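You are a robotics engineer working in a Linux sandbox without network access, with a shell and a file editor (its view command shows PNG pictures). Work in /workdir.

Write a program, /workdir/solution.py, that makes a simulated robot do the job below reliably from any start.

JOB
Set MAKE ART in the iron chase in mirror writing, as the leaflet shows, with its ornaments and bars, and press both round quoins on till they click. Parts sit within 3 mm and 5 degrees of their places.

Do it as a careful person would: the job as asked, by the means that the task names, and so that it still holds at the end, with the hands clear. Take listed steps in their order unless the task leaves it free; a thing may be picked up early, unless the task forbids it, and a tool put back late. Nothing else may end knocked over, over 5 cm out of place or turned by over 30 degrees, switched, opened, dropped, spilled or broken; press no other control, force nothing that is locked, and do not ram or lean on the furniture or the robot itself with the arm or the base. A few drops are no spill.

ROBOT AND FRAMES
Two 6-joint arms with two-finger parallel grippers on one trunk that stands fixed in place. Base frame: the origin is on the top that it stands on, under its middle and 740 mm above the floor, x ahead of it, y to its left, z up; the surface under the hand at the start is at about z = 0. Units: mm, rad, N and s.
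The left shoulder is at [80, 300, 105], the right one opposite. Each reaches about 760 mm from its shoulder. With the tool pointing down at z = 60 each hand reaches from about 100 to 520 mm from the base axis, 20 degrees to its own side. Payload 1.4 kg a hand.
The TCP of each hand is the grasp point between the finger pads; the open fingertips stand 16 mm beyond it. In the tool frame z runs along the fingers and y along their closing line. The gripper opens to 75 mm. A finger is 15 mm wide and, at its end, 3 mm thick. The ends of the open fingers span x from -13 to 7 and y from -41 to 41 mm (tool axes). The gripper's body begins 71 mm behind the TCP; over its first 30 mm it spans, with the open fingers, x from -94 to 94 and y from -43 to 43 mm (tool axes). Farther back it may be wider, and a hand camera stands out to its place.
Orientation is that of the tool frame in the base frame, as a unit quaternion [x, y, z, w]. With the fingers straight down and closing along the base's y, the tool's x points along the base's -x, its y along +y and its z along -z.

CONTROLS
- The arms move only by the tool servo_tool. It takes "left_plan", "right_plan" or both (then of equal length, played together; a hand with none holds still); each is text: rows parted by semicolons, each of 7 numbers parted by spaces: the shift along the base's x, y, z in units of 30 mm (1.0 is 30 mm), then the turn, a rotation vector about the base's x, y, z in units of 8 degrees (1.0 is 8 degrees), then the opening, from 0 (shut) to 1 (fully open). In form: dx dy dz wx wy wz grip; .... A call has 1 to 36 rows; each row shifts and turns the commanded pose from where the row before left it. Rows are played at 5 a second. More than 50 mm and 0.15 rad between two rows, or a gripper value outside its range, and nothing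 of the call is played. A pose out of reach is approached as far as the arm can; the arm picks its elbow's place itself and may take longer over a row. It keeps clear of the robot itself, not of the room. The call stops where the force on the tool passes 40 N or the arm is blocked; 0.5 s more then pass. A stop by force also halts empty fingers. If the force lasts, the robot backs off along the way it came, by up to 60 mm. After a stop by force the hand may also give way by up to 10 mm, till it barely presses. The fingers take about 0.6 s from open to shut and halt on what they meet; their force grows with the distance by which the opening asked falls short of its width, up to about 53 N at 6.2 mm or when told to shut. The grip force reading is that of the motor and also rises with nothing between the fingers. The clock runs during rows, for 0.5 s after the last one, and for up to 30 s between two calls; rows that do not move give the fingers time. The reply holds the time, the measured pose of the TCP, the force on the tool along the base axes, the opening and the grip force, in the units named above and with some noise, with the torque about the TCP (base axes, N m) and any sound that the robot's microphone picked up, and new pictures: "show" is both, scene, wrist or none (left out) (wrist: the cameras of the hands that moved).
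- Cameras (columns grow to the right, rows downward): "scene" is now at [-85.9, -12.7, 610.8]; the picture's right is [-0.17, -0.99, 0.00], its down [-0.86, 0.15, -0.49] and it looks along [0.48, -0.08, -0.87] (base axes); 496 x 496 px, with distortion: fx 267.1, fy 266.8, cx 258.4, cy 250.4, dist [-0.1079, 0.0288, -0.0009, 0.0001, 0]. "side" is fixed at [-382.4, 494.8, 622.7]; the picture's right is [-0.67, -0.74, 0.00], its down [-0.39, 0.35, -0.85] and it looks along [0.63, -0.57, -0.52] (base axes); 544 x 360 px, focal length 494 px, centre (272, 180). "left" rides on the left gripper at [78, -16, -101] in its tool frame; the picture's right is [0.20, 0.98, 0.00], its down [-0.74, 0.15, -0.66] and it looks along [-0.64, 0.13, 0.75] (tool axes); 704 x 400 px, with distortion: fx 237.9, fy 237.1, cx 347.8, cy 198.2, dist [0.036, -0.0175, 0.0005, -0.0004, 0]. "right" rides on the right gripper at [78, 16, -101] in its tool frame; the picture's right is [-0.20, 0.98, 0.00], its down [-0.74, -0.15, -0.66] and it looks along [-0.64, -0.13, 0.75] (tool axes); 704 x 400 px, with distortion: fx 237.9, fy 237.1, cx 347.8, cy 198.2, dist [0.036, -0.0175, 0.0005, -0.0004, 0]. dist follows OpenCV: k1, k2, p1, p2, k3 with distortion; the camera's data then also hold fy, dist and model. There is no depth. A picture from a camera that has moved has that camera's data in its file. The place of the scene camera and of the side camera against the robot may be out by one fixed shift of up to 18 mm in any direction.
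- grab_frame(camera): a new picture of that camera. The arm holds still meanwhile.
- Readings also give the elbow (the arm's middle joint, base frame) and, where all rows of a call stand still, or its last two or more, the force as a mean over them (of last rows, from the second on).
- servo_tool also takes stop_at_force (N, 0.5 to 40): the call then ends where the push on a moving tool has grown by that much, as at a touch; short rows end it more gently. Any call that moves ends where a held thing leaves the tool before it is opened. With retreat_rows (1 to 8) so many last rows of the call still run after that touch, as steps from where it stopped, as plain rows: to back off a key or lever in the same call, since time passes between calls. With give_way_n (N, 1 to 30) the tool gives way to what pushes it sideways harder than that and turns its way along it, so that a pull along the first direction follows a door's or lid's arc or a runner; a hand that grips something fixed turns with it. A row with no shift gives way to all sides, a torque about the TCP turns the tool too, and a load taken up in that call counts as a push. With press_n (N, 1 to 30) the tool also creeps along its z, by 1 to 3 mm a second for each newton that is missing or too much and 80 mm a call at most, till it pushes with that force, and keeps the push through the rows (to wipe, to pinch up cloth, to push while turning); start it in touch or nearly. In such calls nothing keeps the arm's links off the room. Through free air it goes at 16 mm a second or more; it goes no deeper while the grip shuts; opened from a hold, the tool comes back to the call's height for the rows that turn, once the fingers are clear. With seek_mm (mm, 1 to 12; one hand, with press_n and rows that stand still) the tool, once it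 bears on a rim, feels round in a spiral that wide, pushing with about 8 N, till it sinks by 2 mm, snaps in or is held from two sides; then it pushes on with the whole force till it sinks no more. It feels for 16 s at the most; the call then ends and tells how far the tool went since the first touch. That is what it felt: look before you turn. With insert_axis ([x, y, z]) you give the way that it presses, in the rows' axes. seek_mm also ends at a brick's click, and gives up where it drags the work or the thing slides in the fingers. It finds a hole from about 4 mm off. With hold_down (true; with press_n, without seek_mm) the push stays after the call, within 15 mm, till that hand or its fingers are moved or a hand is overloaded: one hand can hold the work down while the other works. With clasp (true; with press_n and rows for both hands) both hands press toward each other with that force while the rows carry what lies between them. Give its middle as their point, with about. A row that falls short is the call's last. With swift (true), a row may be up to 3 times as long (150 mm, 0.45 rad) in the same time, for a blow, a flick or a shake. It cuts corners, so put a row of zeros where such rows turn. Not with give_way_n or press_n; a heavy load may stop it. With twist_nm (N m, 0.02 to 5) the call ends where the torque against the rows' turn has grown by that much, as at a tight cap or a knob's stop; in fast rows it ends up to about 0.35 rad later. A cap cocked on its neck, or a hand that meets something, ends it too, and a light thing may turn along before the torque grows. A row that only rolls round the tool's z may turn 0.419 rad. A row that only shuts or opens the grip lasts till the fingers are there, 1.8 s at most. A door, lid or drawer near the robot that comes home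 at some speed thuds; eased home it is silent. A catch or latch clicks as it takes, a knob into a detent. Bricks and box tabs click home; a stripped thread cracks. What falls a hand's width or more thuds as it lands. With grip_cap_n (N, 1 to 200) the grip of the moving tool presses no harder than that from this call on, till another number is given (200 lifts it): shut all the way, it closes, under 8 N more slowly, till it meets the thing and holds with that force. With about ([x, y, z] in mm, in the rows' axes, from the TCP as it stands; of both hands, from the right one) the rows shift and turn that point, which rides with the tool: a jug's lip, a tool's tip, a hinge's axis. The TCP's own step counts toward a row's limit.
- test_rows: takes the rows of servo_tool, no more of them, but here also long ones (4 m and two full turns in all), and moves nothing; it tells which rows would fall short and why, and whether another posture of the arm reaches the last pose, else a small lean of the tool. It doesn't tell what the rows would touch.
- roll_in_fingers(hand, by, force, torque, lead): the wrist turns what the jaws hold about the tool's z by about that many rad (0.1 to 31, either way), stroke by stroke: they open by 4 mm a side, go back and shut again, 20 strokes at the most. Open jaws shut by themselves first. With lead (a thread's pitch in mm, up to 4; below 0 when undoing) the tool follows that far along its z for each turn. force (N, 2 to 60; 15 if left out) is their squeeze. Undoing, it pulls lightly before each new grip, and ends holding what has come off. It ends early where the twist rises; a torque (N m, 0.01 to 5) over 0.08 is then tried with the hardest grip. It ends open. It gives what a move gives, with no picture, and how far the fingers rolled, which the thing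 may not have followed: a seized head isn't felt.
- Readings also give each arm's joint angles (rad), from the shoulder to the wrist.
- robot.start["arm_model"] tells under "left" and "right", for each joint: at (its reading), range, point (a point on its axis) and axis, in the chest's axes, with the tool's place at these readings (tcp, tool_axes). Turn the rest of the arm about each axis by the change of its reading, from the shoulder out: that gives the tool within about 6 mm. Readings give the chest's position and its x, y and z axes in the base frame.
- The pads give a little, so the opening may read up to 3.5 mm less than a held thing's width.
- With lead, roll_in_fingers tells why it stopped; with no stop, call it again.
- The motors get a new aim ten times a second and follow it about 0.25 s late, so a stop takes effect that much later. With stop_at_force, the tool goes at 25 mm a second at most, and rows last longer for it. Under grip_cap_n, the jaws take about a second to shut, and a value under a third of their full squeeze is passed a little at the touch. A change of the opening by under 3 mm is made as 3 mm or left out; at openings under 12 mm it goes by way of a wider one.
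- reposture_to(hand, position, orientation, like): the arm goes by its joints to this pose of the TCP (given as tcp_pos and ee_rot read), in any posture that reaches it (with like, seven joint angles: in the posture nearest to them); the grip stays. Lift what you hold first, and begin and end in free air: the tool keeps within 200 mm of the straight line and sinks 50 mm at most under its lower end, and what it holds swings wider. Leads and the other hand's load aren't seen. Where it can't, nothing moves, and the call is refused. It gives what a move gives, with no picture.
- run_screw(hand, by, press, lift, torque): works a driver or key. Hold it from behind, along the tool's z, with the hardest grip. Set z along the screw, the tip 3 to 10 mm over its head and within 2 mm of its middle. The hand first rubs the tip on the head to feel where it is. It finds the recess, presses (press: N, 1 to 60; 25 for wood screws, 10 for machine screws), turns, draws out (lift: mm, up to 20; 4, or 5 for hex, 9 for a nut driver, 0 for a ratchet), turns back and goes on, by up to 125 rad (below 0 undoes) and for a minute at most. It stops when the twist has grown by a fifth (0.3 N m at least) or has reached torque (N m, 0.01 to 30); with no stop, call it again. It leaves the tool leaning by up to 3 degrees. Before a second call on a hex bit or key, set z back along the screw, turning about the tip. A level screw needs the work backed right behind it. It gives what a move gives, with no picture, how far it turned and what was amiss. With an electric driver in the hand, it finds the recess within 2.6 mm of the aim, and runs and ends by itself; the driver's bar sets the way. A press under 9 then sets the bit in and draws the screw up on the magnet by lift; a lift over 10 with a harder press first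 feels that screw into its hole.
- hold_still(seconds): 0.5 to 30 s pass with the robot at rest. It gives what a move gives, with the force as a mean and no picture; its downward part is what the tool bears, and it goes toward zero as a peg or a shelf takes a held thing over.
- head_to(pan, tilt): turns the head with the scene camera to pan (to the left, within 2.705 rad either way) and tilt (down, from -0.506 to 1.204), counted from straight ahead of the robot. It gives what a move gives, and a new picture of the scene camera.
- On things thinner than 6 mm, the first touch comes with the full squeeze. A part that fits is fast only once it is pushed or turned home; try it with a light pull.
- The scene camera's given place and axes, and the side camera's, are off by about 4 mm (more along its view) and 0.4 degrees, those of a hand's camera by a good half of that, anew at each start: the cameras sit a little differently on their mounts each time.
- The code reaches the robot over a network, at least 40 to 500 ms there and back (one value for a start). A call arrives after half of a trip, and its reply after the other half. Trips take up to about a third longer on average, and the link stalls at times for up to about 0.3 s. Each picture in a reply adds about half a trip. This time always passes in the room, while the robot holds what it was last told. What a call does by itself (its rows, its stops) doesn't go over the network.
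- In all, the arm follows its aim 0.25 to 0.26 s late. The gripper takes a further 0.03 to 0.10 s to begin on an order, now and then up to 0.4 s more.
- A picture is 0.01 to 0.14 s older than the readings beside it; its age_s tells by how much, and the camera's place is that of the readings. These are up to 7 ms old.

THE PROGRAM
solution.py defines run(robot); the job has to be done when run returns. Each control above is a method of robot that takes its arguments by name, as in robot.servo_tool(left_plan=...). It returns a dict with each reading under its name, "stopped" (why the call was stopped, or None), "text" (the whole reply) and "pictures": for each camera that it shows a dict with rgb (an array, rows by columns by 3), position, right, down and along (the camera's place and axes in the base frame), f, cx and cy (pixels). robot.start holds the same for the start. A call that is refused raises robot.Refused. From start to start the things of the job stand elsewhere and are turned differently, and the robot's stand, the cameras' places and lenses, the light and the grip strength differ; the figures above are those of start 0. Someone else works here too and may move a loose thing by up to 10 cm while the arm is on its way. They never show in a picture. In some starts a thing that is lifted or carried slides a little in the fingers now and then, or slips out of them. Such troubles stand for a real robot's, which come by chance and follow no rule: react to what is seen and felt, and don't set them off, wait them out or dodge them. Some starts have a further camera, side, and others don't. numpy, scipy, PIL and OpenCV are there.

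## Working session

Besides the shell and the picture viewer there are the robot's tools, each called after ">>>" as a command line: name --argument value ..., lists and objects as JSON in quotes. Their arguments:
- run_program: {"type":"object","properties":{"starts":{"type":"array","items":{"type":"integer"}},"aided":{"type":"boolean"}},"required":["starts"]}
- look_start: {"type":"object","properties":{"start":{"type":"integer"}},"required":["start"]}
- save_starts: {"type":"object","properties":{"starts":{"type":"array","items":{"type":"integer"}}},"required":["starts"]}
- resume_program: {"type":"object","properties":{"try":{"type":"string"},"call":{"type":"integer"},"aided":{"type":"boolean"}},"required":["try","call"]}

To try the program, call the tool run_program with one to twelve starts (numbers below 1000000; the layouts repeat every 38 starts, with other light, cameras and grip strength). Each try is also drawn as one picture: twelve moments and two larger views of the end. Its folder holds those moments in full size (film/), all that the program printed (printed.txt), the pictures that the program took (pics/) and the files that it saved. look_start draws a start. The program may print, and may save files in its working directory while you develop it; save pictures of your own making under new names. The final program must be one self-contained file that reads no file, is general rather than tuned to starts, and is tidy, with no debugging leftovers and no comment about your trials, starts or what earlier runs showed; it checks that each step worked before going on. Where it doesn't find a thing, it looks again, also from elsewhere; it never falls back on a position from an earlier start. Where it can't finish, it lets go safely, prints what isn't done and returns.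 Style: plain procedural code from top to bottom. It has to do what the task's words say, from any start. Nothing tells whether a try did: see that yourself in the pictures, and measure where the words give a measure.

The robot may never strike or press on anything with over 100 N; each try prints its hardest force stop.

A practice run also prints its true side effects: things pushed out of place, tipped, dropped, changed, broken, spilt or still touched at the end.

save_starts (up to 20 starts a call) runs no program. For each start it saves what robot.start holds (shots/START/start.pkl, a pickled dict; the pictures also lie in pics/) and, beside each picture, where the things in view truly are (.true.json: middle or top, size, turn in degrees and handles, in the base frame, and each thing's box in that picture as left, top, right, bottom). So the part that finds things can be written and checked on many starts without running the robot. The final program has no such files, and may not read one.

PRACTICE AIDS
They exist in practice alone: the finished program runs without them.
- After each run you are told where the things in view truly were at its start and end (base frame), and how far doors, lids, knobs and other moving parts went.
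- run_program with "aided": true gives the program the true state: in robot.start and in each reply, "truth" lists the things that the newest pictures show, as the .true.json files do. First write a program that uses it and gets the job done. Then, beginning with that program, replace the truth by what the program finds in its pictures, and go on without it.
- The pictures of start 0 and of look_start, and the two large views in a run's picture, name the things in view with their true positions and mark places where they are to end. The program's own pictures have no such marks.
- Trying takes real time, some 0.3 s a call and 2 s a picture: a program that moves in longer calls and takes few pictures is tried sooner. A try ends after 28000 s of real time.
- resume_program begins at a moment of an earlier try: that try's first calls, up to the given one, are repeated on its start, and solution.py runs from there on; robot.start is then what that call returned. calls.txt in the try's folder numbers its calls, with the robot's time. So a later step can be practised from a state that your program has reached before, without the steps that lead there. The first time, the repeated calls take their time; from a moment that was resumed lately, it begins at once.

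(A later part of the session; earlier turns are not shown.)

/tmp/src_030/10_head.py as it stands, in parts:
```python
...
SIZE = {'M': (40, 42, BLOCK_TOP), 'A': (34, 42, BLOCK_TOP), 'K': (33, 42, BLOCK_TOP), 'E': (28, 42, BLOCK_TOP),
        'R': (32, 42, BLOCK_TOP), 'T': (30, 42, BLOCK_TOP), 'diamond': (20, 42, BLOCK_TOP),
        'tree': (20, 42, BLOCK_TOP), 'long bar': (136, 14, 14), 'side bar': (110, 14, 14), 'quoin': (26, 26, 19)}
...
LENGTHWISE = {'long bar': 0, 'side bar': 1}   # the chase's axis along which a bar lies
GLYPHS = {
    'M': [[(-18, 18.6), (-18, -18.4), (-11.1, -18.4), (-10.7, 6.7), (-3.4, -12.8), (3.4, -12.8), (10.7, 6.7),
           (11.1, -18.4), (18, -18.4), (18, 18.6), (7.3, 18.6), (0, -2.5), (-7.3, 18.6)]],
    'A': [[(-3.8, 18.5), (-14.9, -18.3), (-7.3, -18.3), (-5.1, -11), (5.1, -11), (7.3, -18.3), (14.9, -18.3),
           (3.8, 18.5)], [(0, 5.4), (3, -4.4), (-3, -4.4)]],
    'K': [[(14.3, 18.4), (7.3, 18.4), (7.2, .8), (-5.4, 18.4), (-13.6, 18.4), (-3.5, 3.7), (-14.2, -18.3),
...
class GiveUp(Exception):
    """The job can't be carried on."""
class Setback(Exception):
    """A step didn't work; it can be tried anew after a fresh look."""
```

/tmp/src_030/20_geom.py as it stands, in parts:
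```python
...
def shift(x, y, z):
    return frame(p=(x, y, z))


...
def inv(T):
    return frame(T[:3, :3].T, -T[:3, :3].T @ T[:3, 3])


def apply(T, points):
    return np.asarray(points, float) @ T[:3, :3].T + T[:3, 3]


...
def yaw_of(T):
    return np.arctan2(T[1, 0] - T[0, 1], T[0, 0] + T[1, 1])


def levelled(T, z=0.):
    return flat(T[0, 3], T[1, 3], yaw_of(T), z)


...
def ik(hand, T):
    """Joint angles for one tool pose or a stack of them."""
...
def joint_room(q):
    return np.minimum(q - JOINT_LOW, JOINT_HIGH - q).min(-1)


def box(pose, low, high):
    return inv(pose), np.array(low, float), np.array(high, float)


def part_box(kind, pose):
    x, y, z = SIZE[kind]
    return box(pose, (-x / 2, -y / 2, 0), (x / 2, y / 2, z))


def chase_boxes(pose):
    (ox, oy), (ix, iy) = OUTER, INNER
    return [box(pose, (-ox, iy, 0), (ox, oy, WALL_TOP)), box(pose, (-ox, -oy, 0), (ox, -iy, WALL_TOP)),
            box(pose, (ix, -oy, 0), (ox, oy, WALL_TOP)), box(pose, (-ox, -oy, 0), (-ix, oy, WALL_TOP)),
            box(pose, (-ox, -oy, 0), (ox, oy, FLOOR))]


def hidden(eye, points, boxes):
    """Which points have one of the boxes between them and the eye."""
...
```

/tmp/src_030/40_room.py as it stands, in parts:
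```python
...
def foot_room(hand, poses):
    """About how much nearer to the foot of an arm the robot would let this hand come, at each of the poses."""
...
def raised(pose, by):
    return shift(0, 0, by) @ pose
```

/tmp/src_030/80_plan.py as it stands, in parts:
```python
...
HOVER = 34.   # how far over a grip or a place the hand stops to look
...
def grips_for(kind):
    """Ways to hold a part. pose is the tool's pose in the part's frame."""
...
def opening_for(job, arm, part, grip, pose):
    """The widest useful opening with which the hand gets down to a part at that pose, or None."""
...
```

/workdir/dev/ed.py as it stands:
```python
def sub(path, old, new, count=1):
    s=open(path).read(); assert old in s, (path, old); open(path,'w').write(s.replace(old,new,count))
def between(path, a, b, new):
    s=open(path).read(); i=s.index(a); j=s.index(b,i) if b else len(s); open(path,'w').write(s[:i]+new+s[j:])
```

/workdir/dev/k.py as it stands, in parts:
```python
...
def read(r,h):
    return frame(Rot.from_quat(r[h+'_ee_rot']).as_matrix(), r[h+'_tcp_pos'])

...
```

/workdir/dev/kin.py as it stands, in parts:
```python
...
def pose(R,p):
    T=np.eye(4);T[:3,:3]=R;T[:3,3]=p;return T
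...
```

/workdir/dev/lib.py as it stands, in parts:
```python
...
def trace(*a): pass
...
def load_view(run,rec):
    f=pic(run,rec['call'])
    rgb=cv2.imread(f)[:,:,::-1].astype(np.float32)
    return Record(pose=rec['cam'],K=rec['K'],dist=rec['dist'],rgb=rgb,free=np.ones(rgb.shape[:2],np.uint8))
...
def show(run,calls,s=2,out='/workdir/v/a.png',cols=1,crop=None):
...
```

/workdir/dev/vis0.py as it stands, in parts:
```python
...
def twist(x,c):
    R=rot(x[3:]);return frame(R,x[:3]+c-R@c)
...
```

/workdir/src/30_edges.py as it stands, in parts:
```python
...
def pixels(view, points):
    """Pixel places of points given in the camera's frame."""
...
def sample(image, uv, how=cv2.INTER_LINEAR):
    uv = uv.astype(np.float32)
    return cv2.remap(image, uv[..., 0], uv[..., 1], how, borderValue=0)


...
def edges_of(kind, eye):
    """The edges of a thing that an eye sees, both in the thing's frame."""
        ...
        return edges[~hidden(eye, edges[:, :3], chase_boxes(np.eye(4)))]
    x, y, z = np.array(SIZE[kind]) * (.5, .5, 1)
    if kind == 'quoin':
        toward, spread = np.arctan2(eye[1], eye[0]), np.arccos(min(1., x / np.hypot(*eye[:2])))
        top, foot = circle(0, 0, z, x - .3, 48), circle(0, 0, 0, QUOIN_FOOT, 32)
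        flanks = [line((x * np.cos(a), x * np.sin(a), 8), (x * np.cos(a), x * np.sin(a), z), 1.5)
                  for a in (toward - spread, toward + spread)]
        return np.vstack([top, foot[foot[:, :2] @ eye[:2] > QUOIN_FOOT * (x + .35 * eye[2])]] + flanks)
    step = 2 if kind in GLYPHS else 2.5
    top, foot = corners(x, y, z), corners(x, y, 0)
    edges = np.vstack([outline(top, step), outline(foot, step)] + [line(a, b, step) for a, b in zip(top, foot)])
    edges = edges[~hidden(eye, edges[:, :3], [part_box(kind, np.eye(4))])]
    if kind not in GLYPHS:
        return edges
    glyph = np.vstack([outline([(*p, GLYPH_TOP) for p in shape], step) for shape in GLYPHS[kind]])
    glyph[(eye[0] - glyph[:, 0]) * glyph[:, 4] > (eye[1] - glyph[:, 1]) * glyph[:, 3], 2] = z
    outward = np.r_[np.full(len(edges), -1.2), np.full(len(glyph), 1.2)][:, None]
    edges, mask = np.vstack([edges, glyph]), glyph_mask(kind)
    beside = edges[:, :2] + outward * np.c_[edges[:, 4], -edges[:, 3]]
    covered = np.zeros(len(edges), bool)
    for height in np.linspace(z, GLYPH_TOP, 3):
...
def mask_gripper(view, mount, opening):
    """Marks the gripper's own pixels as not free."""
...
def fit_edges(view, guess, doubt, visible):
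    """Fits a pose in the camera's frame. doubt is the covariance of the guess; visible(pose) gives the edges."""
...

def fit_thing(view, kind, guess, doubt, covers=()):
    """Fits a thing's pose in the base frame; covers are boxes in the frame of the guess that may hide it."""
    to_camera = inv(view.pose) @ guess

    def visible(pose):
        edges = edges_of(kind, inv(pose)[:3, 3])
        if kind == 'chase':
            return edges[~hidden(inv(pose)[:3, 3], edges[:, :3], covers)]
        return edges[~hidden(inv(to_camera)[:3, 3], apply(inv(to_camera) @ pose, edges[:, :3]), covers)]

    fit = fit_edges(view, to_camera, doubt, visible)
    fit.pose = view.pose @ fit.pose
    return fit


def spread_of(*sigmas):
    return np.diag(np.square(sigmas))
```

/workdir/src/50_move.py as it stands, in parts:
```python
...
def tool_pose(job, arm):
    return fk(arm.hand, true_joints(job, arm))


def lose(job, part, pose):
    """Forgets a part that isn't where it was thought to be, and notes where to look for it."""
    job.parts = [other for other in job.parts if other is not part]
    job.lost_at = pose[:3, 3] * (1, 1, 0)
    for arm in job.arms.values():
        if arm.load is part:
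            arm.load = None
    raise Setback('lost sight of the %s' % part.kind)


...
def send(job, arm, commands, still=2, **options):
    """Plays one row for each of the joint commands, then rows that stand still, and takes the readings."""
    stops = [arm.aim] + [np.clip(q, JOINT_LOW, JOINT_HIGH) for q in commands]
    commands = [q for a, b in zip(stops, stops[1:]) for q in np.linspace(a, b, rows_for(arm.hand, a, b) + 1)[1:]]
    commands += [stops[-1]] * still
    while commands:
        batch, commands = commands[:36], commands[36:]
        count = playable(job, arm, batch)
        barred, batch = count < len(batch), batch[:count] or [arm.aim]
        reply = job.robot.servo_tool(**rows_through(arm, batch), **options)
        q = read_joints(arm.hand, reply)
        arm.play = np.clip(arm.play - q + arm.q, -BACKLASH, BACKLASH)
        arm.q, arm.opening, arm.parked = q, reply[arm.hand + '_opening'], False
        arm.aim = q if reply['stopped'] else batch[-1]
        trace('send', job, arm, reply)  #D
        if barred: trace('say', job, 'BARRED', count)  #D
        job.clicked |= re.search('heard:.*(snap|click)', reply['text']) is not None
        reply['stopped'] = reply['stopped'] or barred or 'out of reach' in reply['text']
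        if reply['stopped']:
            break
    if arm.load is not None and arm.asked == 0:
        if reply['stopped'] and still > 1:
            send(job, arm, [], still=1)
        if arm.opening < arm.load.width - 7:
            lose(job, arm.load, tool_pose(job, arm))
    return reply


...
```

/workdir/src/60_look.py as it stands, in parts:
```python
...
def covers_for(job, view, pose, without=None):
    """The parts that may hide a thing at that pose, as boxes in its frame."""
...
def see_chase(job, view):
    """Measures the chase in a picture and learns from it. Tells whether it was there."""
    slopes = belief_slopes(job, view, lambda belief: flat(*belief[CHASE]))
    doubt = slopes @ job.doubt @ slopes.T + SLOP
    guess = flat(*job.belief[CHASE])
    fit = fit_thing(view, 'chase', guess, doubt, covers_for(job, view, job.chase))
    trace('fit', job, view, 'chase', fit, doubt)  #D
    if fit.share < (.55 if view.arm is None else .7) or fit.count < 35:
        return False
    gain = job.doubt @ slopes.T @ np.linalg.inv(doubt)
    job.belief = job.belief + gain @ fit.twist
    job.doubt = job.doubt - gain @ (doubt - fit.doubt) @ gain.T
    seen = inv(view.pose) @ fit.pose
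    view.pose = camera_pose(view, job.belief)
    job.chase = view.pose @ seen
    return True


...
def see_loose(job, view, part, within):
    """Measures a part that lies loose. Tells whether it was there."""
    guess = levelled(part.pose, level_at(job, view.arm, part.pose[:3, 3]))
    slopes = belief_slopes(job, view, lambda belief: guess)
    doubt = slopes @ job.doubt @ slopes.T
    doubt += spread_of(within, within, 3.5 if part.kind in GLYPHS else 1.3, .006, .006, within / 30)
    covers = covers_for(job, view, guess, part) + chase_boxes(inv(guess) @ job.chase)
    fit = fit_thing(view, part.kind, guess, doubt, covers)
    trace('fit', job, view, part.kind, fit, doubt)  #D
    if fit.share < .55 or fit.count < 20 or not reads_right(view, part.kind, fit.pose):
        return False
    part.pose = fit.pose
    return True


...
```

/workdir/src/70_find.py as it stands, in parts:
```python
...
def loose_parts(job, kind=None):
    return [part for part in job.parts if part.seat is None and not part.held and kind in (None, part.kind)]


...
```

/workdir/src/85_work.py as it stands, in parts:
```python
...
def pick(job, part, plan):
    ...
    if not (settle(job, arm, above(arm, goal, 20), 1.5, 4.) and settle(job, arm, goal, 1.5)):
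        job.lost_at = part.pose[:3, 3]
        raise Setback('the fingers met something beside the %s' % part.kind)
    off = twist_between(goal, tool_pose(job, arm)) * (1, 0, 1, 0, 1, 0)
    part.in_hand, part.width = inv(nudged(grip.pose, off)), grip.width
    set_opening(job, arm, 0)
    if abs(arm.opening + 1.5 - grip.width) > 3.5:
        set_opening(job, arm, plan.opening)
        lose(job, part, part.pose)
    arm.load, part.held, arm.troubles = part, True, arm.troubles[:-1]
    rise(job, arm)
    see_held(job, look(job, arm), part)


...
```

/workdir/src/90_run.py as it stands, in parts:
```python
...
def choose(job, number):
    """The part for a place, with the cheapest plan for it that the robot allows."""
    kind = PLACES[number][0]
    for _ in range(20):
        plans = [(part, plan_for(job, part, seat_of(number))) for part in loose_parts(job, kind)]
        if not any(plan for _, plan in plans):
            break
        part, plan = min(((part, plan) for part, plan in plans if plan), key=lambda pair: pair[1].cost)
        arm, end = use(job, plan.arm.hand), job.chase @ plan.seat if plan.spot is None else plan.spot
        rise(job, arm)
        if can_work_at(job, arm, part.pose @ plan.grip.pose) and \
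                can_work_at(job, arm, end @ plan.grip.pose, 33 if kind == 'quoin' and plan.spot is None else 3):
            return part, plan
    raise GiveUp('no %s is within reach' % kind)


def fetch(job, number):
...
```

```bash
cd /workdir && python3 -c "
exec(open('dev/lib.py').read())
show('031_start8',[116,117,119,122,123,124],2,cols=3,crop=(250,0,480,260))
"; python3 - <<'E'
import pickle
T=pickle.load(open('/workdir/runs/031_start8/truths.pkl','rb'))
for c,p,t in T:
    if 116<=p<=128:
        for x in t:
            if x['name']=='side bar': print(c,p,{k:v for k,v in x.items() if k in('centre','yaw','tilt','foot_top_z')})
E
```

```text
676 116 {'centre': [409.0, -344.0, 7.0], 'yaw': -86.0, 'tilt': 0, 'foot_top_z': [0.0, 14.0]}
677 116 {'centre': [409.0, -344.0, 7.0], 'yaw': -86.0, 'tilt': 0, 'foot_top_z': [0.0, 14.0]}
678 116 {'centre': [409.0, -344.0, 7.0], 'yaw': -86.0, 'tilt': 0, 'foot_top_z': [0.0, 14.0]}
679 116 {'centre': [409.0, -344.0, 7.0], 'yaw': -86.0, 'tilt': 0, 'foot_top_z': [0.0, 14.0]}
680 116 {'centre': [410.0, -344.0, 7.0], 'yaw': -86.0, 'tilt': 0, 'foot_top_z': [0.0, 14.0]}
681 116 {'centre': [410.0, -344.0, 47.0], 'yaw': -86.0, 'tilt': 0, 'foot_top_z': [40.0, 54.0]}
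682 117 {'centre': [410.0, -344.0, 47.0], 'yaw': -86.0, 'tilt': 0, 'foot_top_z': [40.0, 54.0]}
683 117 {'centre': [373.0, -78.0, 45.0], 'yaw': 0.0, 'tilt': 1, 'foot_top_z': [38.0, 53.0]}
684 118 {'centre': [373.0, -78.0, 45.0], 'yaw': 0.0, 'tilt': 1, 'foot_top_z': [38.0, 53.0]}
685 118 {'centre': [372.0, -76.0, 36.0], 'yaw': 0.0, 'tilt': 3, 'foot_top_z': [26.0, 45.0]}
686 119 {'centre': [372.0, -76.0, 36.0], 'yaw': 0.0, 'tilt': 3, 'foot_top_z': [26.0, 45.0]}
687 119 {'centre': [371.0, -76.0, 35.0], 'yaw': 0.0, 'tilt': 3, 'foot_top_z': [25.0, 45.0]}
688 119 {'centre': [371.0, -76.0, 35.0], 'yaw': 0.0, 'tilt': 3, 'foot_top_z': [25.0, 45.0]}
689 119 {'centre': [370.0, -78.0, 19.0], 'yaw': 0.0, 'tilt': 1, 'foot_top_z': [10.0, 27.0]}
690 119 {'centre': [370.0, -78.0, 19.0], 'yaw': 0.0, 'tilt': 2, 'foot_top_z': [10.0, 27.0]}
691 119 {'centre': [371.0, -77.0, 53.0], 'yaw': 0.0, 'tilt': 2, 'foot_top_z': [44.0, 62.0]}
692 120 {'centre': [371.0, -77.0, 53.0], 'yaw': 0.0, 'tilt': 2, 'foot_top_z': [44.0, 62.0]}
693 120 {'centre': [371.0, -77.0, 37.0], 'yaw': 0.0, 'tilt': 3, 'foot_top_z': [28.0, 47.0]}
694 121 {'centre': [371.0, -77.0, 37.0], 'yaw': 0.0, 'tilt': 3, 'foot_top_z': [28.0, 47.0]}
695 121 {'centre': [371.0, -77.0, 37.0], 'yaw': 0.0, 'tilt': 3, 'foot_top_z': [28.0, 47.0]}
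696 121 {'centre': [373.0, -76.0, 37.0], 'yaw': 0.0, 'tilt': 3, 'foot_top_z': [27.0, 47.0]}
697 121 {'centre': [372.0, -77.0, 19.0], 'yaw': 0.0, 'tilt': 1, 'foot_top_z': [11.0, 27.0]}
698 121 {'centre': [372.0, -77.0, 19.0], 'yaw': 0.0, 'tilt': 1, 'foot_top_z': [11.0, 27.0]}
699 121 {'centre': [371.0, -78.0, 49.0], 'yaw': 0.0, 'tilt': 1, 'foot_top_z': [42.0, 57.0]}
700 122 {'centre': [371.0, -78.0, 50.0], 'yaw': 0.0, 'tilt': 1, 'foot_top_z': [42.0, 57.0]}
701 122 {'centre': [367.0, -76.0, 39.0], 'yaw': 0.0, 'tilt': 8, 'foot_top_z': [24.0, 54.0]}
702 123 {'centre': [367.0, -76.0, 39.0], 'yaw': 0.0, 'tilt': 8, 'foot_top_z': [24.0, 54.0]}
703 123 {'centre': [367.0, -75.0, 39.0], 'yaw': 1.0, 'tilt': 8, 'foot_top_z': [24.0, 54.0]}
704 123 {'centre': [368.0, -75.0, 39.0], 'yaw': 0.0, 'tilt': 9, 'foot_top_z': [24.0, 54.0]}
705 123 {'centre': [365.0, -78.0, 18.0], 'yaw': 1.0, 'tilt': 6, 'foot_top_z': [5.0, 31.0]}
706 123 {'centre': [365.0, -78.0, 18.0], 'yaw': 1.0, 'tilt': 6, 'foot_top_z': [5.0, 31.0]}
707 123 {'centre': [365.0, -78.0, 18.0], 'yaw': 1.0, 'tilt': 6, 'foot_top_z': [5.0, 31.0]}
708 123 {'centre': [365.0, -78.0, 18.0], 'yaw': 1.0, 'tilt': 6, 'foot_top_z': [5.0, 31.0]}
709 123 {'centre': [365.0, -78.0, 18.0], 'yaw': 1.0, 'tilt': 6, 'foot_top_z': [5.0, 31.0]}
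710 123 {'centre': [366.0, -78.0, 17.0], 'yaw': 0.0, 'tilt': 5, 'foot_top_z': [5.0, 28.0]}
711 123 {'centre': [366.0, -78.0, 16.0], 'yaw': 1.0, 'tilt': 4, 'foot_top_z': [5.0, 27.0]}
712 123 {'centre': [366.0, -78.0, 16.0], 'yaw': 1.0, 'tilt': 4, 'foot_top_z': [5.0, 27.0]}
713 123 {'centre': [366.0, -78.0, 16.0], 'yaw': 1.0, 'tilt': 4, 'foot_top_z': [5.0, 27.0]}
714 124 {'centre': [366.0, -78.0, 16.0], 'yaw': 1.0, 'tilt': 4, 'foot_top_z': [5.0, 27.0]}
715 124 {'centre': [366.0, -78.0, 16.0], 'yaw': 1.0, 'tilt': 4, 'foot_top_z': [5.0, 27.0]}
716 124 {'centre': [366.0, -78.0, 16.0], 'yaw': 1.0, 'tilt': 4, 'foot_top_z': [5.0, 27.0]}
717 125 {'centre': [366.0, -78.0, 16.0], 'yaw': 1.0, 'tilt': 4, 'foot_top_z': [5.0, 27.0]}
718 125 {'centre': [366.0, -78.0, 16.0], 'yaw': 1.0, 'tilt': 4, 'foot_top_z': [5.0, 27.0]}
719 125 {'centre': [366.0, -78.0, 16.0], 'yaw': 1.0, 'tilt': 4, 'foot_top_z': [5.0, 27.0]}
720 125 {'centre': [366.0, -78.0, 16.0], 'yaw': 1.0, 'tilt': 4, 'foot_top_z': [5.0, 27.0]}
721 125 {'centre': [366.0, -78.0, 16.0], 'yaw': 1.0, 'tilt': 4, 'foot_top_z': [5.0, 27.0]}
722 125 {'centre': [366.0, -78.0, 16.0], 'yaw': 1.0, 'tilt': 4, 'foot_top_z': [5.0, 27.0]}
723 125 {'centre': [371.0, -78.0, 16.0], 'yaw': -1.0, 'tilt': 4, 'foot_top_z': [5.0, 28.0]}
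724 125 {'centre': [371.0, -78.0, 16.0], 'yaw': -1.0, 'tilt': 4, 'foot_top_z': [5.0, 28.0]}
725 125 {'centre': [371.0, -78.0, 16.0], 'yaw': -1.0, 'tilt': 4, 'foot_top_z': [5.0, 28.0]}
726 125 {'centre': [371.0, -78.0, 16.0], 'yaw': -1.0, 'tilt': 4, 'foot_top_z': [5.0, 28.0]}
727 126 {'centre': [371.0, -78.0, 16.0], 'yaw': -1.0, 'tilt': 4, 'foot_top_z': [5.0, 28.0]}
728 126 {'centre': [371.0, -78.0, 16.0], 'yaw': -1.0, 'tilt': 4, 'foot_top_z': [5.0, 28.0]}
729 127 {'centre': [371.0, -78.0, 16.0], 'yaw': -1.0, 'tilt': 4, 'foot_top_z': [5.0, 28.0]}
730 127 {'centre': [371.0, -78.0, 16.0], 'yaw': -1.0, 'tilt': 4, 'foot_top_z': [5.0, 28.0]}
731 127 {'centre': [371.0, -78.0, 16.0], 'yaw': -1.0, 'tilt': 4, 'foot_top_z': [5.0, 28.0]}
732 127 {'centre': [371.0, -83.0, 16.0], 'yaw': -3.0, 'tilt': 4, 'foot_top_z': [5.0, 28.0]}
733 127 {'centre': [370.0, -85.0, 16.0], 'yaw': -1.0, 'tilt': 4, 'foot_top_z': [5.0, 28.0]}
734 127 {'centre': [370.0, -85.0, 16.0], 'yaw': -1.0, 'tilt': 4, 'foot_top_z': [5.0, 28.0]}
735 127 {'centre': [370.0, -85.0, 16.0], 'yaw': -1.0, 'tilt': 4, 'foot_top_z': [5.0, 28.0]}
736 127 {'centre': [370.0, -85.0, 16.0], 'yaw': -1.0, 'tilt': 4, 'foot_top_z': [5.0, 28.0]}
737 128 {'centre': [370.0, -85.0, 16.0], 'yaw': -1.0, 'tilt': 4, 'foot_top_z': [5.0, 28.0]}
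738 128 {'centre': [370.0, -85.0, 16.0], 'yaw': -1.0, 'tilt': 4, 'foot_top_z': [5.0, 28.0]}
739 128 {'centre': [370.0, -85.0, 16.0], 'yaw': -1.0, 'tilt': 4, 'foot_top_z': [5.0, 28.0]}
740 128 {'centre': [370.0, -85.0, 16.0], 'yaw': -1.0, 'tilt': 4, 'foot_top_z': [5.0, 28.0]}
741 128 {'centre': [370.0, -85.0, 16.0], 'yaw': -1.0, 'tilt': 4, 'foot_top_z': [5.0, 28.0]}
```

View /workdir/v/a.png

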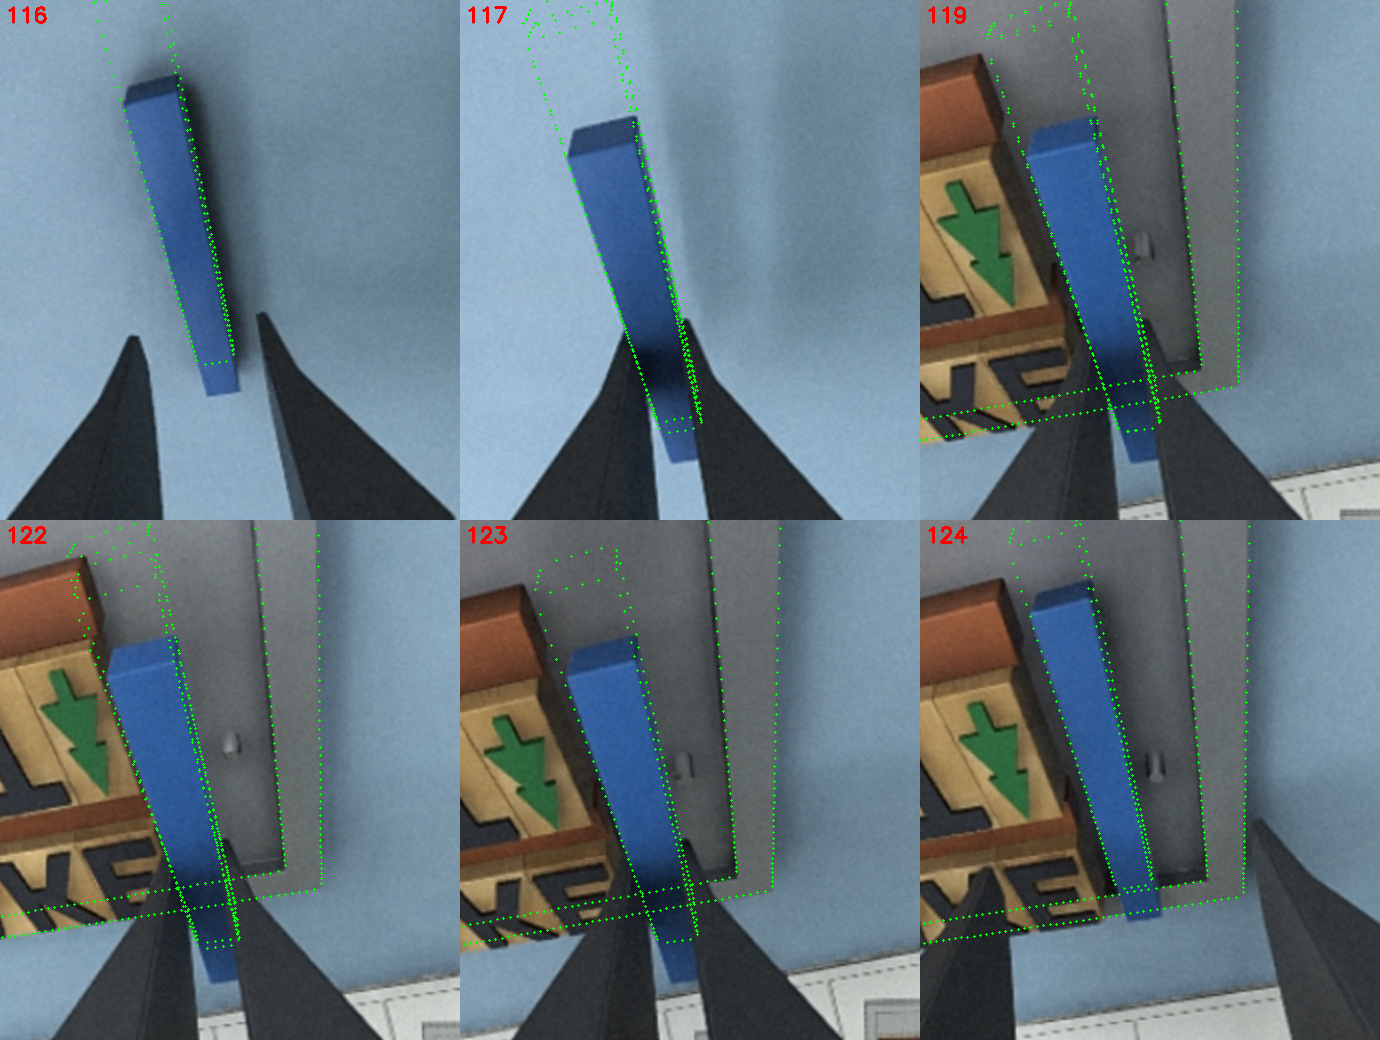

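```bash
cd /workdir && grep -B4 'SETBACK' runs/031_start13/trace.txt | grep -v 'send\|TEXT\|travel' | sed 's/sd \[[^]]*\]//' | cut -c1-170; grep -B4 'SETBACK' runs/031_start3[03]/trace.txt | sed 's/sd \[[^]]*\]//' | cut -c22-250; grep -B3 -A3 'stopped in' runs/031_start25/trace.txt | cut -c1-250; python3 - <<'E'
exec(open('/workdir/dev/lib.py').read())
job=Record(**pickle.load(open('runs/031_start20/state_1036.pkl','rb')))
part=loose_parts(job,'quoin')[0];print(part.pose[:3,3])
arm=job.arms['right'];G=grips_for('quoin')
P=np.array([part.pose@g.pose for g in G])
q=ik('right',P)-job.belief[arm.slots];qh=ik('right',raised(P,HOVER))-job.belief[arm.slots]
room=np.minimum(joint_room(q),joint_room(qh));foot=foot_room('right',P)
for k in np.argsort(-np.minimum(room*200,foot+20))[:8]: print(k,np.degrees(yaw_of(P[k])).round(),k%10,room[k].round(2),foot[k].round(),q[k],opening_for(job,arm,part,G[k],part.pose))
E
```

```text
[168 249s]  settle 0 2.04 14.82 False
[170 251s] BARRED 2
[170 251s] SETBACK the fingers met something beside the A
--
[393 579s]  settle 1 1.52 -0.79 True
[394 580s]  look #61 right
[394 580s]  fit long bar share 0.52 96 d [-0.43 -0.25 -0.55 -0.46  0.44 11.35]  at [ 405.49 -203.66   -0.55] -12.23
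[394 580s] SETBACK lost sight of the long bar
--
[615 886s]  look #89 left
[615 886s]  fit R share 0.03 4 d [-0.52  2.43 -0.24 -0.2  -0.06 55.32]  at [461.88  68.39  -4.9 ] -14.68
[615 886s] SETBACK lost sight of the R
--
[905 1295s]  look #126 right
[905 1295s]  fit side bar share 0.49 75 d [-9.71 -3.24 -0.33  0.04 -0.44  0.9 ]  at [ 397.98 -366.48   -0.33] -15.81
[905 1295s] SETBACK lost sight of the side bar
--
[912 1311s]  look #128 right
[912 1311s]  fit side bar share 0.5 77 d [-1.34  1.8  -0.69 -0.17 -0.25  5.22]  at [ 398.43 -367.42   -0.69] -16.09
[912 1311s] SETBACK lost sight of the side bar
--
[920 1327s]  look #130 right
[920 1327s]  fit side bar share 0.4 41 d [ -2.38  -0.24  -0.21   0.13   0.14 -11.06]  at [ 396.78 -368.     -0.21] -15.91
[920 1327s] SETBACK lost sight of the side bar
--
[1028 1518s]  look #151 right
[1028 1518s]  fit quoin share 0.03 2 d [ 1.49 -7.48  0.34  0.4   0.13 -0.1 ]  at [ 451.28 -106.82    0.34] -53.09
[1028 1518s] SETBACK lost sight of the quoin
e.txt-[528 987s]   send left [464.34 305.36  56.82] lag [  5.  13.  -2.  -9. -10.  -9.] F [-3.84, -0.44, 0.02] open 40.0 0.0
e.txt-[529 988s]   send left [464.34 305.36  56.82] lag [ 5. 12. -2. -8. -9. -8.] F [-2.7, -0.57, 0.04] open 40.0 0.1
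e.txt-[529 988s]  look #97 left
e.txt-[529 988s]  fit tree share 0.0 0 d [0. 0. 0. 0. 0. 0.]  at [463.7  302.84  -0.81] -142.37
e.txt:[529 988s] SETBACK lost sight of the tree

e.txt-[625 1188s]  settle 4 5.34 -3.26 True
e.txt-[626 1190s]   send right [ 363.54 -323.96   17.41] lag [ -3.  13.   1. -54.  -9.  15.] F [-2.64, 0.2, 3.51] open 34.2 0.1
e.txt-[626 1190s]  settle 5 5.2 -3.51 True
e.txt-[626 1190s] UNSETTLED 5.2 -3.51
e.txt:[626 1190s] SETBACK the fingers met something beside the side bar

e.txt-[505 890s]   send right [388.91 -10.9   65.43] lag [-2.  6. 10. -6. -3. -2.] F [-3.66, -4.53, -1.9] open 41.2 57.9
e.txt-[505 890s]  look #96 right
e.txt-[505 890s]  fit T share 0.97 112 d [ 0.58  0.08 -0.27 -0.86 20.03 -1.14]  at [388.86  -8.02  42.26] 93.56
e.txt-[505 890s]  travel right -0.7 [8, 8, 28, 28] 2
e.txt:[505 890s] SETBACK the right hand did not get through
[734 1205s]  fit quoin share 0.92 35 d [ 0.03  0.01 -0.03  7.    0.45  0.01] sd [ 0.29  0.82  0.84 15.38  9.28 10.  ] at [243.    -1.97  10.42] 91.87
[734 1205s] quoin 33 [0.01 0.67 5.06]
[735 1205s] TEXT test_rows ['every row is in reach']
[736 1209s] TEXT servo_tool ['heard: snap', 'stopped in row 15 (right hand): the force on the tool passed its limit at 40 N (the readings are from after the stop); the commanded pose is now the measured one']
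[736 1209s]   send right [239.25  -2.31  25.22] lag [0. 0. 0. 0. 0. 0.] F None open 24.4 51.0
[737 1210s]   send right [239.28  -2.39  24.56] lag [ 0.  2. -3.  3.  0. -0.] F [0.45, 0.49, 2.37] open 24.4 50.8
[738 1210s] TEXT test_rows ['every row is in reach']
[ 104.71 -387.62   -0.49]
109 -105.0 9 0.23 25.0 [-1.55  0.25  0.74 -0.42  0.21 -0.27] None
139 -38.0 9 0.21 24.0 [-0.85  0.28  0.7  -0.4  -0.08  0.11] None
119 -83.0 9 0.21 25.0 [-1.31  0.29  0.69 -0.39  0.12 -0.14] None
129 -60.0 9 0.2 25.0 [-1.08  0.3   0.67 -0.38  0.02 -0.02] None
108 -105.0 8 0.27 20.0 [-1.52  0.09  0.8  -0.47  0.19 -0.32] None
118 -83.0 8 0.25 20.0 [-1.3   0.14  0.75 -0.45  0.11 -0.17] None
149 -15.0 9 0.24 18.0 [-0.61  0.23  0.76 -0.43 -0.18  0.24] None
128 -60.0 8 0.25 12.0 [-1.08  0.15  0.74 -0.44  0.02 -0.01] None
```

```bash
cd /workdir && cat > dev/w3.py <<'E'
exec(open('/workdir/dev/lib.py').read())
import re
res=[]
S0=dict(SIZE)
for run in sys.argv[2:]:
    V=pickle.load(open(f'runs/{run}/views.pkl','rb'))
    st=pickle.load(open(sorted(glob.glob(f'runs/{run}/state_*.pkl'))[-1],'rb'))
    tr=open(f'runs/{run}/trace.txt').read().split('\n')
    picks=[];want=None;opening=75
    for l in tr:
        if '] PLAN' in l: want=l.split('PLAN ')[1]
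        m=re.search(r'open ([\d.]+)',l)
        if m: opening=float(m[1])
        m=re.search(r'look #(\d+)',l)
        if m and want: picks.append((int(m[1]),opening)); want=None
    for c,op in picks:
        R=[r for r in V if r['call']==c]
        if not R or R[0]['kind'] in GLYPHS or R[0]['share']<.3: continue
        r=R[0]; arm=st['arms'][r['hand']]
        known=np.array(arm.levels).reshape(-1,3)
        w=1/(1.5+(np.linalg.norm(known[:,:2]-r['pose'][:2,3],axis=1)/80)**2)
        if w.sum()<.3: continue
        level=w@known[:,2]/w.sum()
        v=load_view(run,r); mask_gripper(v,arm.mount,op)
        out=[]
        for shrink in (0,.2,.4,.6):
            k=r['kind'];SIZE[k]=(S0[k][0]-shrink,S0[k][1]-shrink,S0[k][2]-shrink/2)
            f=fit_thing(v,k,levelled(r['pose'],level),spread_of(4,4,6,.008,.008,.05))
            out+=[f.pose[2,3]-level,f.share]
        SIZE.update(S0)
        res.append((run,c,r['kind'],*out))
pickle.dump(res,open(sys.argv[1],'wb'))
E
R=($(cd runs; ls -d 031_*)); OMP_NUM_THREADS=1 python3 dev/w3.py /tmp/a.pkl ${R[@]:0:6} & OMP_NUM_THREADS=1 python3 dev/w3.py /tmp/b.pkl ${R[@]:6}; wait
python3 - <<'E'
import pickle,numpy as np
R=pickle.load(open('/tmp/a.pkl','rb'))+pickle.load(open('/tmp/b.pkl','rb'))
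for k in ('long bar','side bar','quoin'):
    S=np.array([r[3:] for r in R if r[2]==k]); print(k,len(S),'median',np.median(S,0).round(2),'sd',S.std(0).round(2))
E
awk -F'[][ ]' '$2>=618 && $2<=627' runs/031_start30/trace.txt | grep -v 'TEXT\|reads\|travel' | sed 's/sd \[[^]]*\]//' | cut -c1-170
```

```text
long bar 8 median [-4.13  0.77 -2.14  0.79 -1.33  0.81 -0.21  0.86] sd [2.12 0.1  2.14 0.1  1.76 0.1  1.29 0.1 ]
side bar 2 median [-3.58  0.78 -2.29  0.78 -0.77  0.79  0.84  0.79] sd [0.87 0.1  0.58 0.08 0.39 0.08 0.38 0.09]
quoin 9 median [-3.19  0.92 -2.23  0.94 -1.28  0.94 -0.32  0.94] sd [1.47 0.04 1.42 0.04 1.35 0.03 1.29 0.03]
[618 1172s]   send right [317.54  25.51  55.03] lag [ 2.  8.  0.  3. -3.  0.] F [-0.06, -0.22, -0.08] open 34.4 0.0
[619 1177s]   send right [ 365.58 -325.99   53.8 ] lag [-4. -8.  5. -7.  5.  1.] F [2.96, 0.17, 0.47] open 34.4 0.0
[620 1178s]   send right [ 365.58 -325.99   53.8 ] lag [-4. -8.  5. -7.  5.  1.] F [2.9, 0.24, 0.85] open 34.4 0.1
[620 1178s]  look #115 right
[620 1178s]  fit side bar share 0.84 129 d [  1.27  -1.08   0.25  -1.08   2.19 -13.66]  at [ 407.12 -293.19   -0.08] 39.8
[620 1178s]  settle 0 2.74 13.02 False
[621 1180s]   send right [ 366.16 -324.47   41.42] lag [  2. -11.  16. -19.  -5.  -5.] F [2.64, -1.31, 0.71] open 34.4 0.0
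[621 1180s]  settle 1 1.74 0.84 True
[621 1180s]  settle 0 1.74 20.84 True
[622 1183s]   send right [ 363.17 -324.23   18.4 ] lag [ -0.  14.   2. -12.  -5.  -3.] F [-0.58, 0.11, 1.12] open 34.4 0.1
[622 1183s]  settle 1 5.5 -2.5 True
[623 1185s]   send right [ 363.27 -324.14   17.9 ] lag [ -1.  11.   3. -29.  -7.  -0.] F [-3.9, 0.15, 2.45] open 34.2 0.1
[623 1185s]  settle 2 5.45 -3.01 True
[624 1186s]   send right [ 363.33 -324.45   17.88] lag [ -1.  12.   3. -39.  -7.   9.] F [-0.49, -0.02, 3.92] open 34.2 0.2
[624 1186s]  settle 3 5.32 -3.03 True
[625 1188s]   send right [ 363.36 -324.13   17.66] lag [ -4.  12.   2. -47.  -4.  12.] F [-2.82, -0.67, 3.13] open 34.2 0.1
[625 1188s]  settle 4 5.34 -3.26 True
[626 1190s]   send right [ 363.54 -323.96   17.41] lag [ -3.  13.   1. -54.  -9.  15.] F [-2.64, 0.2, 3.51] open 34.2 0.1
[626 1190s]  settle 5 5.2 -3.51 True
[626 1190s] UNSETTLED 5.2 -3.51
[626 1190s] SETBACK the fingers met something beside the side bar
[627 1192s]   send right [ 362.71 -324.8    58.71] lag [ -2.  -0. -18.  10.  -4.   5.] F [-1.1, -0.08, -2.15] open 34.4 0.1
```

```bash
cd /workdir && python3 - <<'E'
exec(open('dev/ed.py').read())
between('src/30_edges.py','def fit_thing(','def spread_of(','''def overhang(view, kind, pose, covers):
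    """How far along its length a bar lies from that pose, going by where the colour of its top ends."""
    half, top, eye = SIZE[kind][0] / 2, SIZE[kind][2], apply(inv(pose), view.pose[:3, 3])
    along, shifts = np.arange(-half - 35, half + 36), np.arange(-30, 31)
    points = np.c_[along, 0 * along, 0 * along + top]
    uv = pixels(view, apply(inv(view.pose) @ pose, points))[None]
    shown = (sample(view.free, uv, cv2.INTER_NEAREST)[0] > 0) & ~hidden(eye, points, covers)
    middle = shown & (np.abs(along) < half / 2)
    if middle.sum() < 10:
        return 0
    hue = np.diff(np.log(sample(view.rgb, uv)[0] + 10))
    alike = np.linalg.norm(hue - np.median(hue[middle], 0), axis=1) < .2
    enter = along - shifts[:, None]
    leave = enter + (along - eye[0]) * top / (eye[2] - top)
    past = (np.minimum(enter, leave) > half) | (np.maximum(enter, leave) < -half)
    wrong = (shown & np.where(alike, past, np.abs(enter) < half)).sum(1) + .1 * np.abs(shifts)
    return shifts[wrong.argmin()] if wrong[shifts == 0] - wrong.min() > 2.5 else 0


def fit_thing(view, kind, guess, doubt, covers=()):
    """Fits a thing's pose in the base frame; covers are boxes in the frame of the guess that may hide it."""
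    to_camera = inv(view.pose) @ guess

    def visible(pose):
        edges = edges_of(kind, inv(pose)[:3, 3])
        if kind == 'chase':
            return edges[~hidden(inv(pose)[:3, 3], edges[:, :3], covers)]
        return edges[~hidden(inv(to_camera)[:3, 3], apply(inv(to_camera) @ pose, edges[:, :3]), covers)]

    fit = fit_edges(view, to_camera, doubt, visible)
    if kind in LENGTHWISE:
        moved = [(into @ inv(to_camera) @ fit.pose, low, high) for into, low, high in covers]
        along = overhang(view, kind, view.pose @ fit.pose, moved)
        if along: trace('say', None, 'OVERHANG', kind, along, fit.share)  #D
        if along:
            other = fit_edges(view, to_camera @ shift(fit.twist[0] + along, 0, 0), doubt, visible)
            fit = other if other.share > fit.share - .03 else fit
    fit.pose = view.pose @ fit.pose
    return fit


''')
sub('src/30_edges.py','''    step = 2 if kind in GLYPHS else 2.5
    top, foot''','''    step, x, y, z = (2, x, y, z) if kind in GLYPHS else (2.5, x - .25, y - .25, z - .25)
    top, foot''')
E
cat > dev/w4.py <<'E'
exec(open('/workdir/dev/lib.py').read())
import re
n=0
for run in sys.argv[1:]:
    V=pickle.load(open(f'runs/{run}/views.pkl','rb'))
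    sts=sorted(glob.glob(f'runs/{run}/state_*.pkl'));st=pickle.load(open(sts[-1],'rb'))
    ops={};opening={};calls={}
    for l in open(f'runs/{run}/trace.txt'):
        m=re.search(r'send (\w+).*open ([\d.]+)',l)
        if m: opening[m[1]]=float(m[2])
        m=re.search(r'^\[(\d+).*look #(\d+) (left|right)',l)
        if m: ops[int(m[2])]=opening[m[3]];calls[int(m[2])]=int(m[1])
    for r in V:
        if r['kind'] not in LENGTHWISE or r['share']<.45: continue
        job=Record(**pickle.load(open([s for s in sts if int(s[-8:-4])<=calls[r['call']]][-1],'rb')))
        v=load_view(run,r); mask_gripper(v,st['arms'][r['hand']].mount,ops[r['call']]+(2 if r['pose'][2,3]>9 else 0))
        ch=[x for x in V if x['call']==r['call'] and x['kind']=='chase']
        if ch: job.chase=ch[-1]['pose']
        job.parts=[p for p in job.parts if p.kind!=r['kind'] and not p.held]
        cov=covers_for(job,v,r['pose'])+chase_boxes(inv(r['pose'])@job.chase)[:4]
        a=overhang(v,r['kind'],r['pose'],cov);n+=1
        if a:
            f=fit_thing(v,r['kind'],r['pose'],spread_of(2,1,1,.006,.02,.02),cov)
            print(run[4:],r['call'],r['kind'],'z%.0f'%r['pose'][2,3],a,'%.2f>%.2f'%(r['share'],f.share),'moved %.1f'%(inv(r['pose'])@f.pose)[0,3],end=' | ')
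    print()
print(n)
E
R=($(cd runs; ls -d 031_* 030_start{10,13,15,19,24,34,37,6})); OMP_NUM_THREADS=1 python3 dev/w4.py ${R[@]:0:10} >/tmp/a.txt & OMP_NUM_THREADS=1 python3 dev/w4.py ${R[@]:10} > /tmp/b.txt; wait; cat /tmp/a.txt /tmp/b.txt | grep .
```

```text
start10 18 long bar z-1 -3 0.72>0.59 moved -0.8 | 
start13 25 long bar z-0 -5 0.93>0.94 moved 0.7 | start13 64 long bar z1 -7 0.71>0.72 moved -0.3 | start13 81 side bar z-1 -3 0.65>0.96 moved -0.5 | start13 93 long bar z-0 -8 0.47>0.77 moved 0.2 | start13 110 long bar z-0 5 0.66>1.00 moved 6.4 | start13 133 long bar z-0 -5 0.60>0.98 moved -6.0 | start13 146 side bar z39 20 0.83>0.90 moved -0.1 | start13 147 side bar z31 22 0.93>0.83 moved -0.0 | 
start15 18 long bar z-0 3 0.98>0.99 moved 0.5 | start15 118 side bar z40 -30 0.89>0.00 moved -30.0 | start15 119 side bar z29 -30 0.86>0.00 moved -30.0 | 
start19 18 side bar z0 -3 0.84>0.96 moved -0.6 | start19 122 long bar z39 30 0.94>0.50 moved 30.2 | start19 123 long bar z31 27 0.91>0.00 moved 27.0 | start19 128 long bar z5 -16 1.00>0.81 moved 0.2 | start19 131 side bar z40 -30 0.88>0.00 moved -30.0 | start19 132 side bar z30 -30 0.81>0.00 moved -30.0 | 
start34 123 side bar z33 -30 0.74>0.98 moved 0.0 | start34 125 side bar z42 -4 0.75>0.00 moved -4.0 | start34 126 side bar z37 -26 0.57>0.00 moved -26.0 | start34 127 side bar z28 -30 0.66>0.00 moved -30.0 | 
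start37 119 side bar z5 -3 0.78>0.00 moved -3.0 | 
start6 129 side bar z38 -6 0.93>0.00 moved -6.0 | start6 130 side bar z27 -9 0.89>0.00 moved -9.0 | 
start13 90 long bar z-4 -3 0.93>0.93 moved -1.7 | start13 126 side bar z-0 -3 0.49>0.99 moved -3.8 | start13 128 side bar z-1 -4 0.50>0.99 moved -0.8 | start13 132 side bar z-1 -3 0.65>0.95 moved -0.5 | 
360
start27 18 side bar z-0 -4 0.89>0.91 moved 0.3 | start27 20 side bar z-0 -3 0.91>1.00 moved -0.2 | 
start30 19 long bar z0 -15 0.87>0.87 moved -13.6 | 
start31 119 side bar z1 -3 0.60>1.00 moved -0.3 | 
start33 125 side bar z39 -30 0.72>0.00 moved -30.0 | start33 126 side bar z29 -30 0.64>0.00 moved -30.0 | 
start7 17 long bar z-1 -3 0.98>0.99 moved -1.7 | start7 87 long bar z0 -3 0.89>1.00 moved 0.1 | start7 120 side bar z39 28 0.83>0.00 moved 28.0 | start7 121 side bar z27 30 0.78>0.00 moved 30.0 | start7 126 side bar z5 3 0.93>1.00 moved 0.3 | 
start8 107 side bar z0 -17 0.73>1.00 moved -18.1 | start8 116 side bar z0 18 0.73>0.88 moved 18.8 | start8 117 side bar z39 14 0.46>0.00 moved 14.0 | start8 117 side bar z36 17 0.50>0.00 moved 17.0 | start8 118 side bar z39 13 0.57>0.00 moved 13.0 | start8 119 side bar z27 14 0.53>0.00 moved 14.0 | start8 119 side bar z27 17 0.56>0.00 moved 17.0 | start8 120 side bar z42 14 0.58>0.00 moved 14.0 | start8 121 side bar z27 18 0.50>0.00 moved 18.0 | start8 121 side bar z26 15 0.48>0.00 moved 15.0 | start8 122 side bar z39 19 0.54>0.00 moved 19.0 | start8 122 side bar z40 15 0.63>0.00 moved 15.0 | start8 123 side bar z28 16 0.57>0.00 moved 16.0 | start8 124 side bar z4 18 0.62>0.56 moved -0.1 | start8 126 side bar z5 6 0.76>0.68 moved 1.6 | 
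345
```

```bash
cd /workdir && python3 - <<'E'
exec(open('dev/ed.py').read())
sub('src/30_edges.py','''[part_box(kind, np.eye(4))])]
    if kind not in GLYPHS:''','''[box(np.eye(4), (-x, -y, 0), (x, y, z))])]
    if kind not in GLYPHS:''')
between('src/30_edges.py','''    middle = shown & (np.abs(along) < half / 2)''','''    enter = along''','''    logs, middle = np.log(sample(view.rgb, uv)[0] + 10), shown & (np.abs(along) < .7 * half)
    if middle.sum() < 10:
        return 0
    own = np.median(logs[middle & (logs.sum(1) >= np.percentile(logs[middle].sum(1), 70))], 0)
    alike = np.linalg.norm(np.diff(logs - own), axis=1) < .2
    shown &= logs.max(1) > own.max() - .6
''')
E
R=($(cd runs; ls -d 031_* 030_start{10,13,15,19,24,34,37,6})); OMP_NUM_THREADS=1 python3 dev/w4.py ${R[@]:0:10} >/tmp/a.txt & OMP_NUM_THREADS=1 python3 dev/w4.py ${R[@]:10} > /tmp/b.txt; wait; cat /tmp/a.txt /tmp/b.txt | grep .
```

```text
start10 128 side bar z0 -5 0.71>0.66 moved -1.6 | start10 132 side bar z4 3 0.84>0.82 moved 1.0 | 
start13 25 long bar z-0 -5 0.93>0.92 moved -4.8 | start13 64 long bar z1 -7 0.71>0.72 moved -0.3 | start13 81 side bar z-1 -3 0.65>0.94 moved -0.1 | start13 93 long bar z-0 -8 0.47>0.53 moved -9.1 | start13 110 long bar z-0 4 0.66>0.83 moved 0.3 | start13 133 long bar z-0 -5 0.60>0.85 moved -5.8 | start13 144 side bar z-2 -3 0.64>0.81 moved -0.7 | start13 146 side bar z39 20 0.83>0.88 moved -0.3 | start13 147 side bar z31 22 0.93>0.88 moved -0.3 | 
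start15 18 long bar z-0 3 0.98>0.99 moved 0.5 | 
start19 18 side bar z0 -3 0.84>0.96 moved -0.6 | start19 122 long bar z39 27 0.94>0.85 moved -0.2 | 
start34 125 side bar z42 -3 0.75>0.83 moved -5.3 | start34 126 side bar z37 -3 0.57>0.55 moved -3.9 | start34 127 side bar z28 -2 0.66>0.48 moved -3.5 | 
start6 127 side bar z-0 -3 0.92>0.95 moved 0.1 | start6 131 side bar z5 3 0.84>0.89 moved 0.7 | 
start10 125 side bar z-0 -6 0.67>0.59 moved 0.0 | 
start13 23 long bar z-0 -4 0.84>0.87 moved 0.1 | start13 90 long bar z-4 -3 0.93>0.95 moved -1.7 | start13 126 side bar z-0 -3 0.49>0.73 moved -0.7 | start13 128 side bar z-1 -4 0.50>0.71 moved -1.4 | start13 132 side bar z-1 -3 0.65>0.81 moved -0.3 | 
360
start25 139 side bar z5 -28 1.00>1.00 moved -0.3 | 
start27 18 side bar z-0 -5 0.89>0.94 moved 0.1 | start27 20 side bar z-0 -3 0.91>0.90 moved -0.2 | 
start30 19 long bar z0 -14 0.87>0.87 moved -13.6 | 
start31 54 long bar z-0 -3 0.89>0.96 moved -1.0 | start31 119 side bar z1 -3 0.60>0.78 moved -0.3 | 
start7 87 long bar z0 -3 0.89>0.97 moved -0.6 | start7 126 side bar z5 3 0.93>0.95 moved 0.8 | 
start8 107 side bar z0 -18 0.73>0.93 moved -18.0 | start8 116 side bar z0 18 0.73>0.86 moved 18.9 | start8 117 side bar z39 14 0.46>0.62 moved 13.7 | start8 117 side bar z36 17 0.50>0.77 moved 19.6 | start8 118 side bar z39 13 0.57>0.72 moved 13.0 | start8 119 side bar z27 14 0.53>0.71 moved 17.2 | start8 119 side bar z27 17 0.56>0.64 moved 14.1 | start8 120 side bar z42 14 0.58>0.79 moved 13.4 | start8 121 side bar z27 18 0.50>0.72 moved 17.3 | start8 121 side bar z26 15 0.48>0.68 moved 18.2 | start8 122 side bar z39 19 0.54>0.76 moved 14.0 | start8 122 side bar z40 15 0.63>0.81 moved 19.3 | start8 123 side bar z28 16 0.57>0.69 moved 14.7 | start8 124 side bar z4 18 0.62>0.60 moved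 16.7 | start8 126 side bar z5 6 0.76>0.65 moved 1.9 | 
345
```

```bash
cd /workdir && python3 - <<'E'
exec(open('dev/ed.py').read())
between('src/60_look.py','''    doubt = slopes @ job.doubt @ slopes.T
    doubt += spread_of(within''','''    if fit.share < .55 or fit.count < 20 or not''','''    covers, fit = covers_for(job, view, guess, part) + chase_boxes(inv(guess) @ job.chase), None
    for upward in (3.5,) if part.kind in GLYPHS else (1.5, 5.):
        if fit is None or fit.share < .8:
            doubt = slopes @ job.doubt @ slopes.T + spread_of(within, within, upward, .006, .006, within / 30)
            other = fit_thing(view, part.kind, guess, doubt, covers)
            trace('fit', job, view, part.kind, other, doubt)  #D
            fit = other if fit is None or other.share > fit.share + .1 else fit
''')
sub('src/90_run.py','''            return part, plan
    raise GiveUp('no %s is within reach' % kind)''','''            return part, plan
    if not loose_parts(job, kind):
        raise GiveUp('no %s is to be seen' % kind)
    lose(job, loose_parts(job, kind)[0], loose_parts(job, kind)[0].pose, 'found no way to take the %s')''')
sub('src/50_move.py','''def lose(job, part, pose):
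    """Forgets a part that isn't where it was thought to be, and notes where to look for it."""''','''def lose(job, part, pose, why='lost sight of the %s'):
    """Forgets a part that may not be where it was thought to be, and notes where to look for it."""''')
sub('src/50_move.py','''    raise Setback('lost sight of the %s' % part.kind)''','''    raise Setback(why % part.kind)''')
sub('src/50_move.py','''            lose(job, arm.load, tool_pose(job, arm))''','''            lose(job, arm.load, tool_pose(job, arm), 'the %s slipped out of the fingers')''')
sub('src/85_work.py','''        lose(job, part, part.pose)
    arm.load''','''        lose(job, part, part.pose, 'the fingers did not close on the %s')
    arm.load''')
E
./build.sh dev/main.py; grep -l thud runs/02[6-9]*/trace.txt runs/03*/trace.txt
```

```text
(no output)
```

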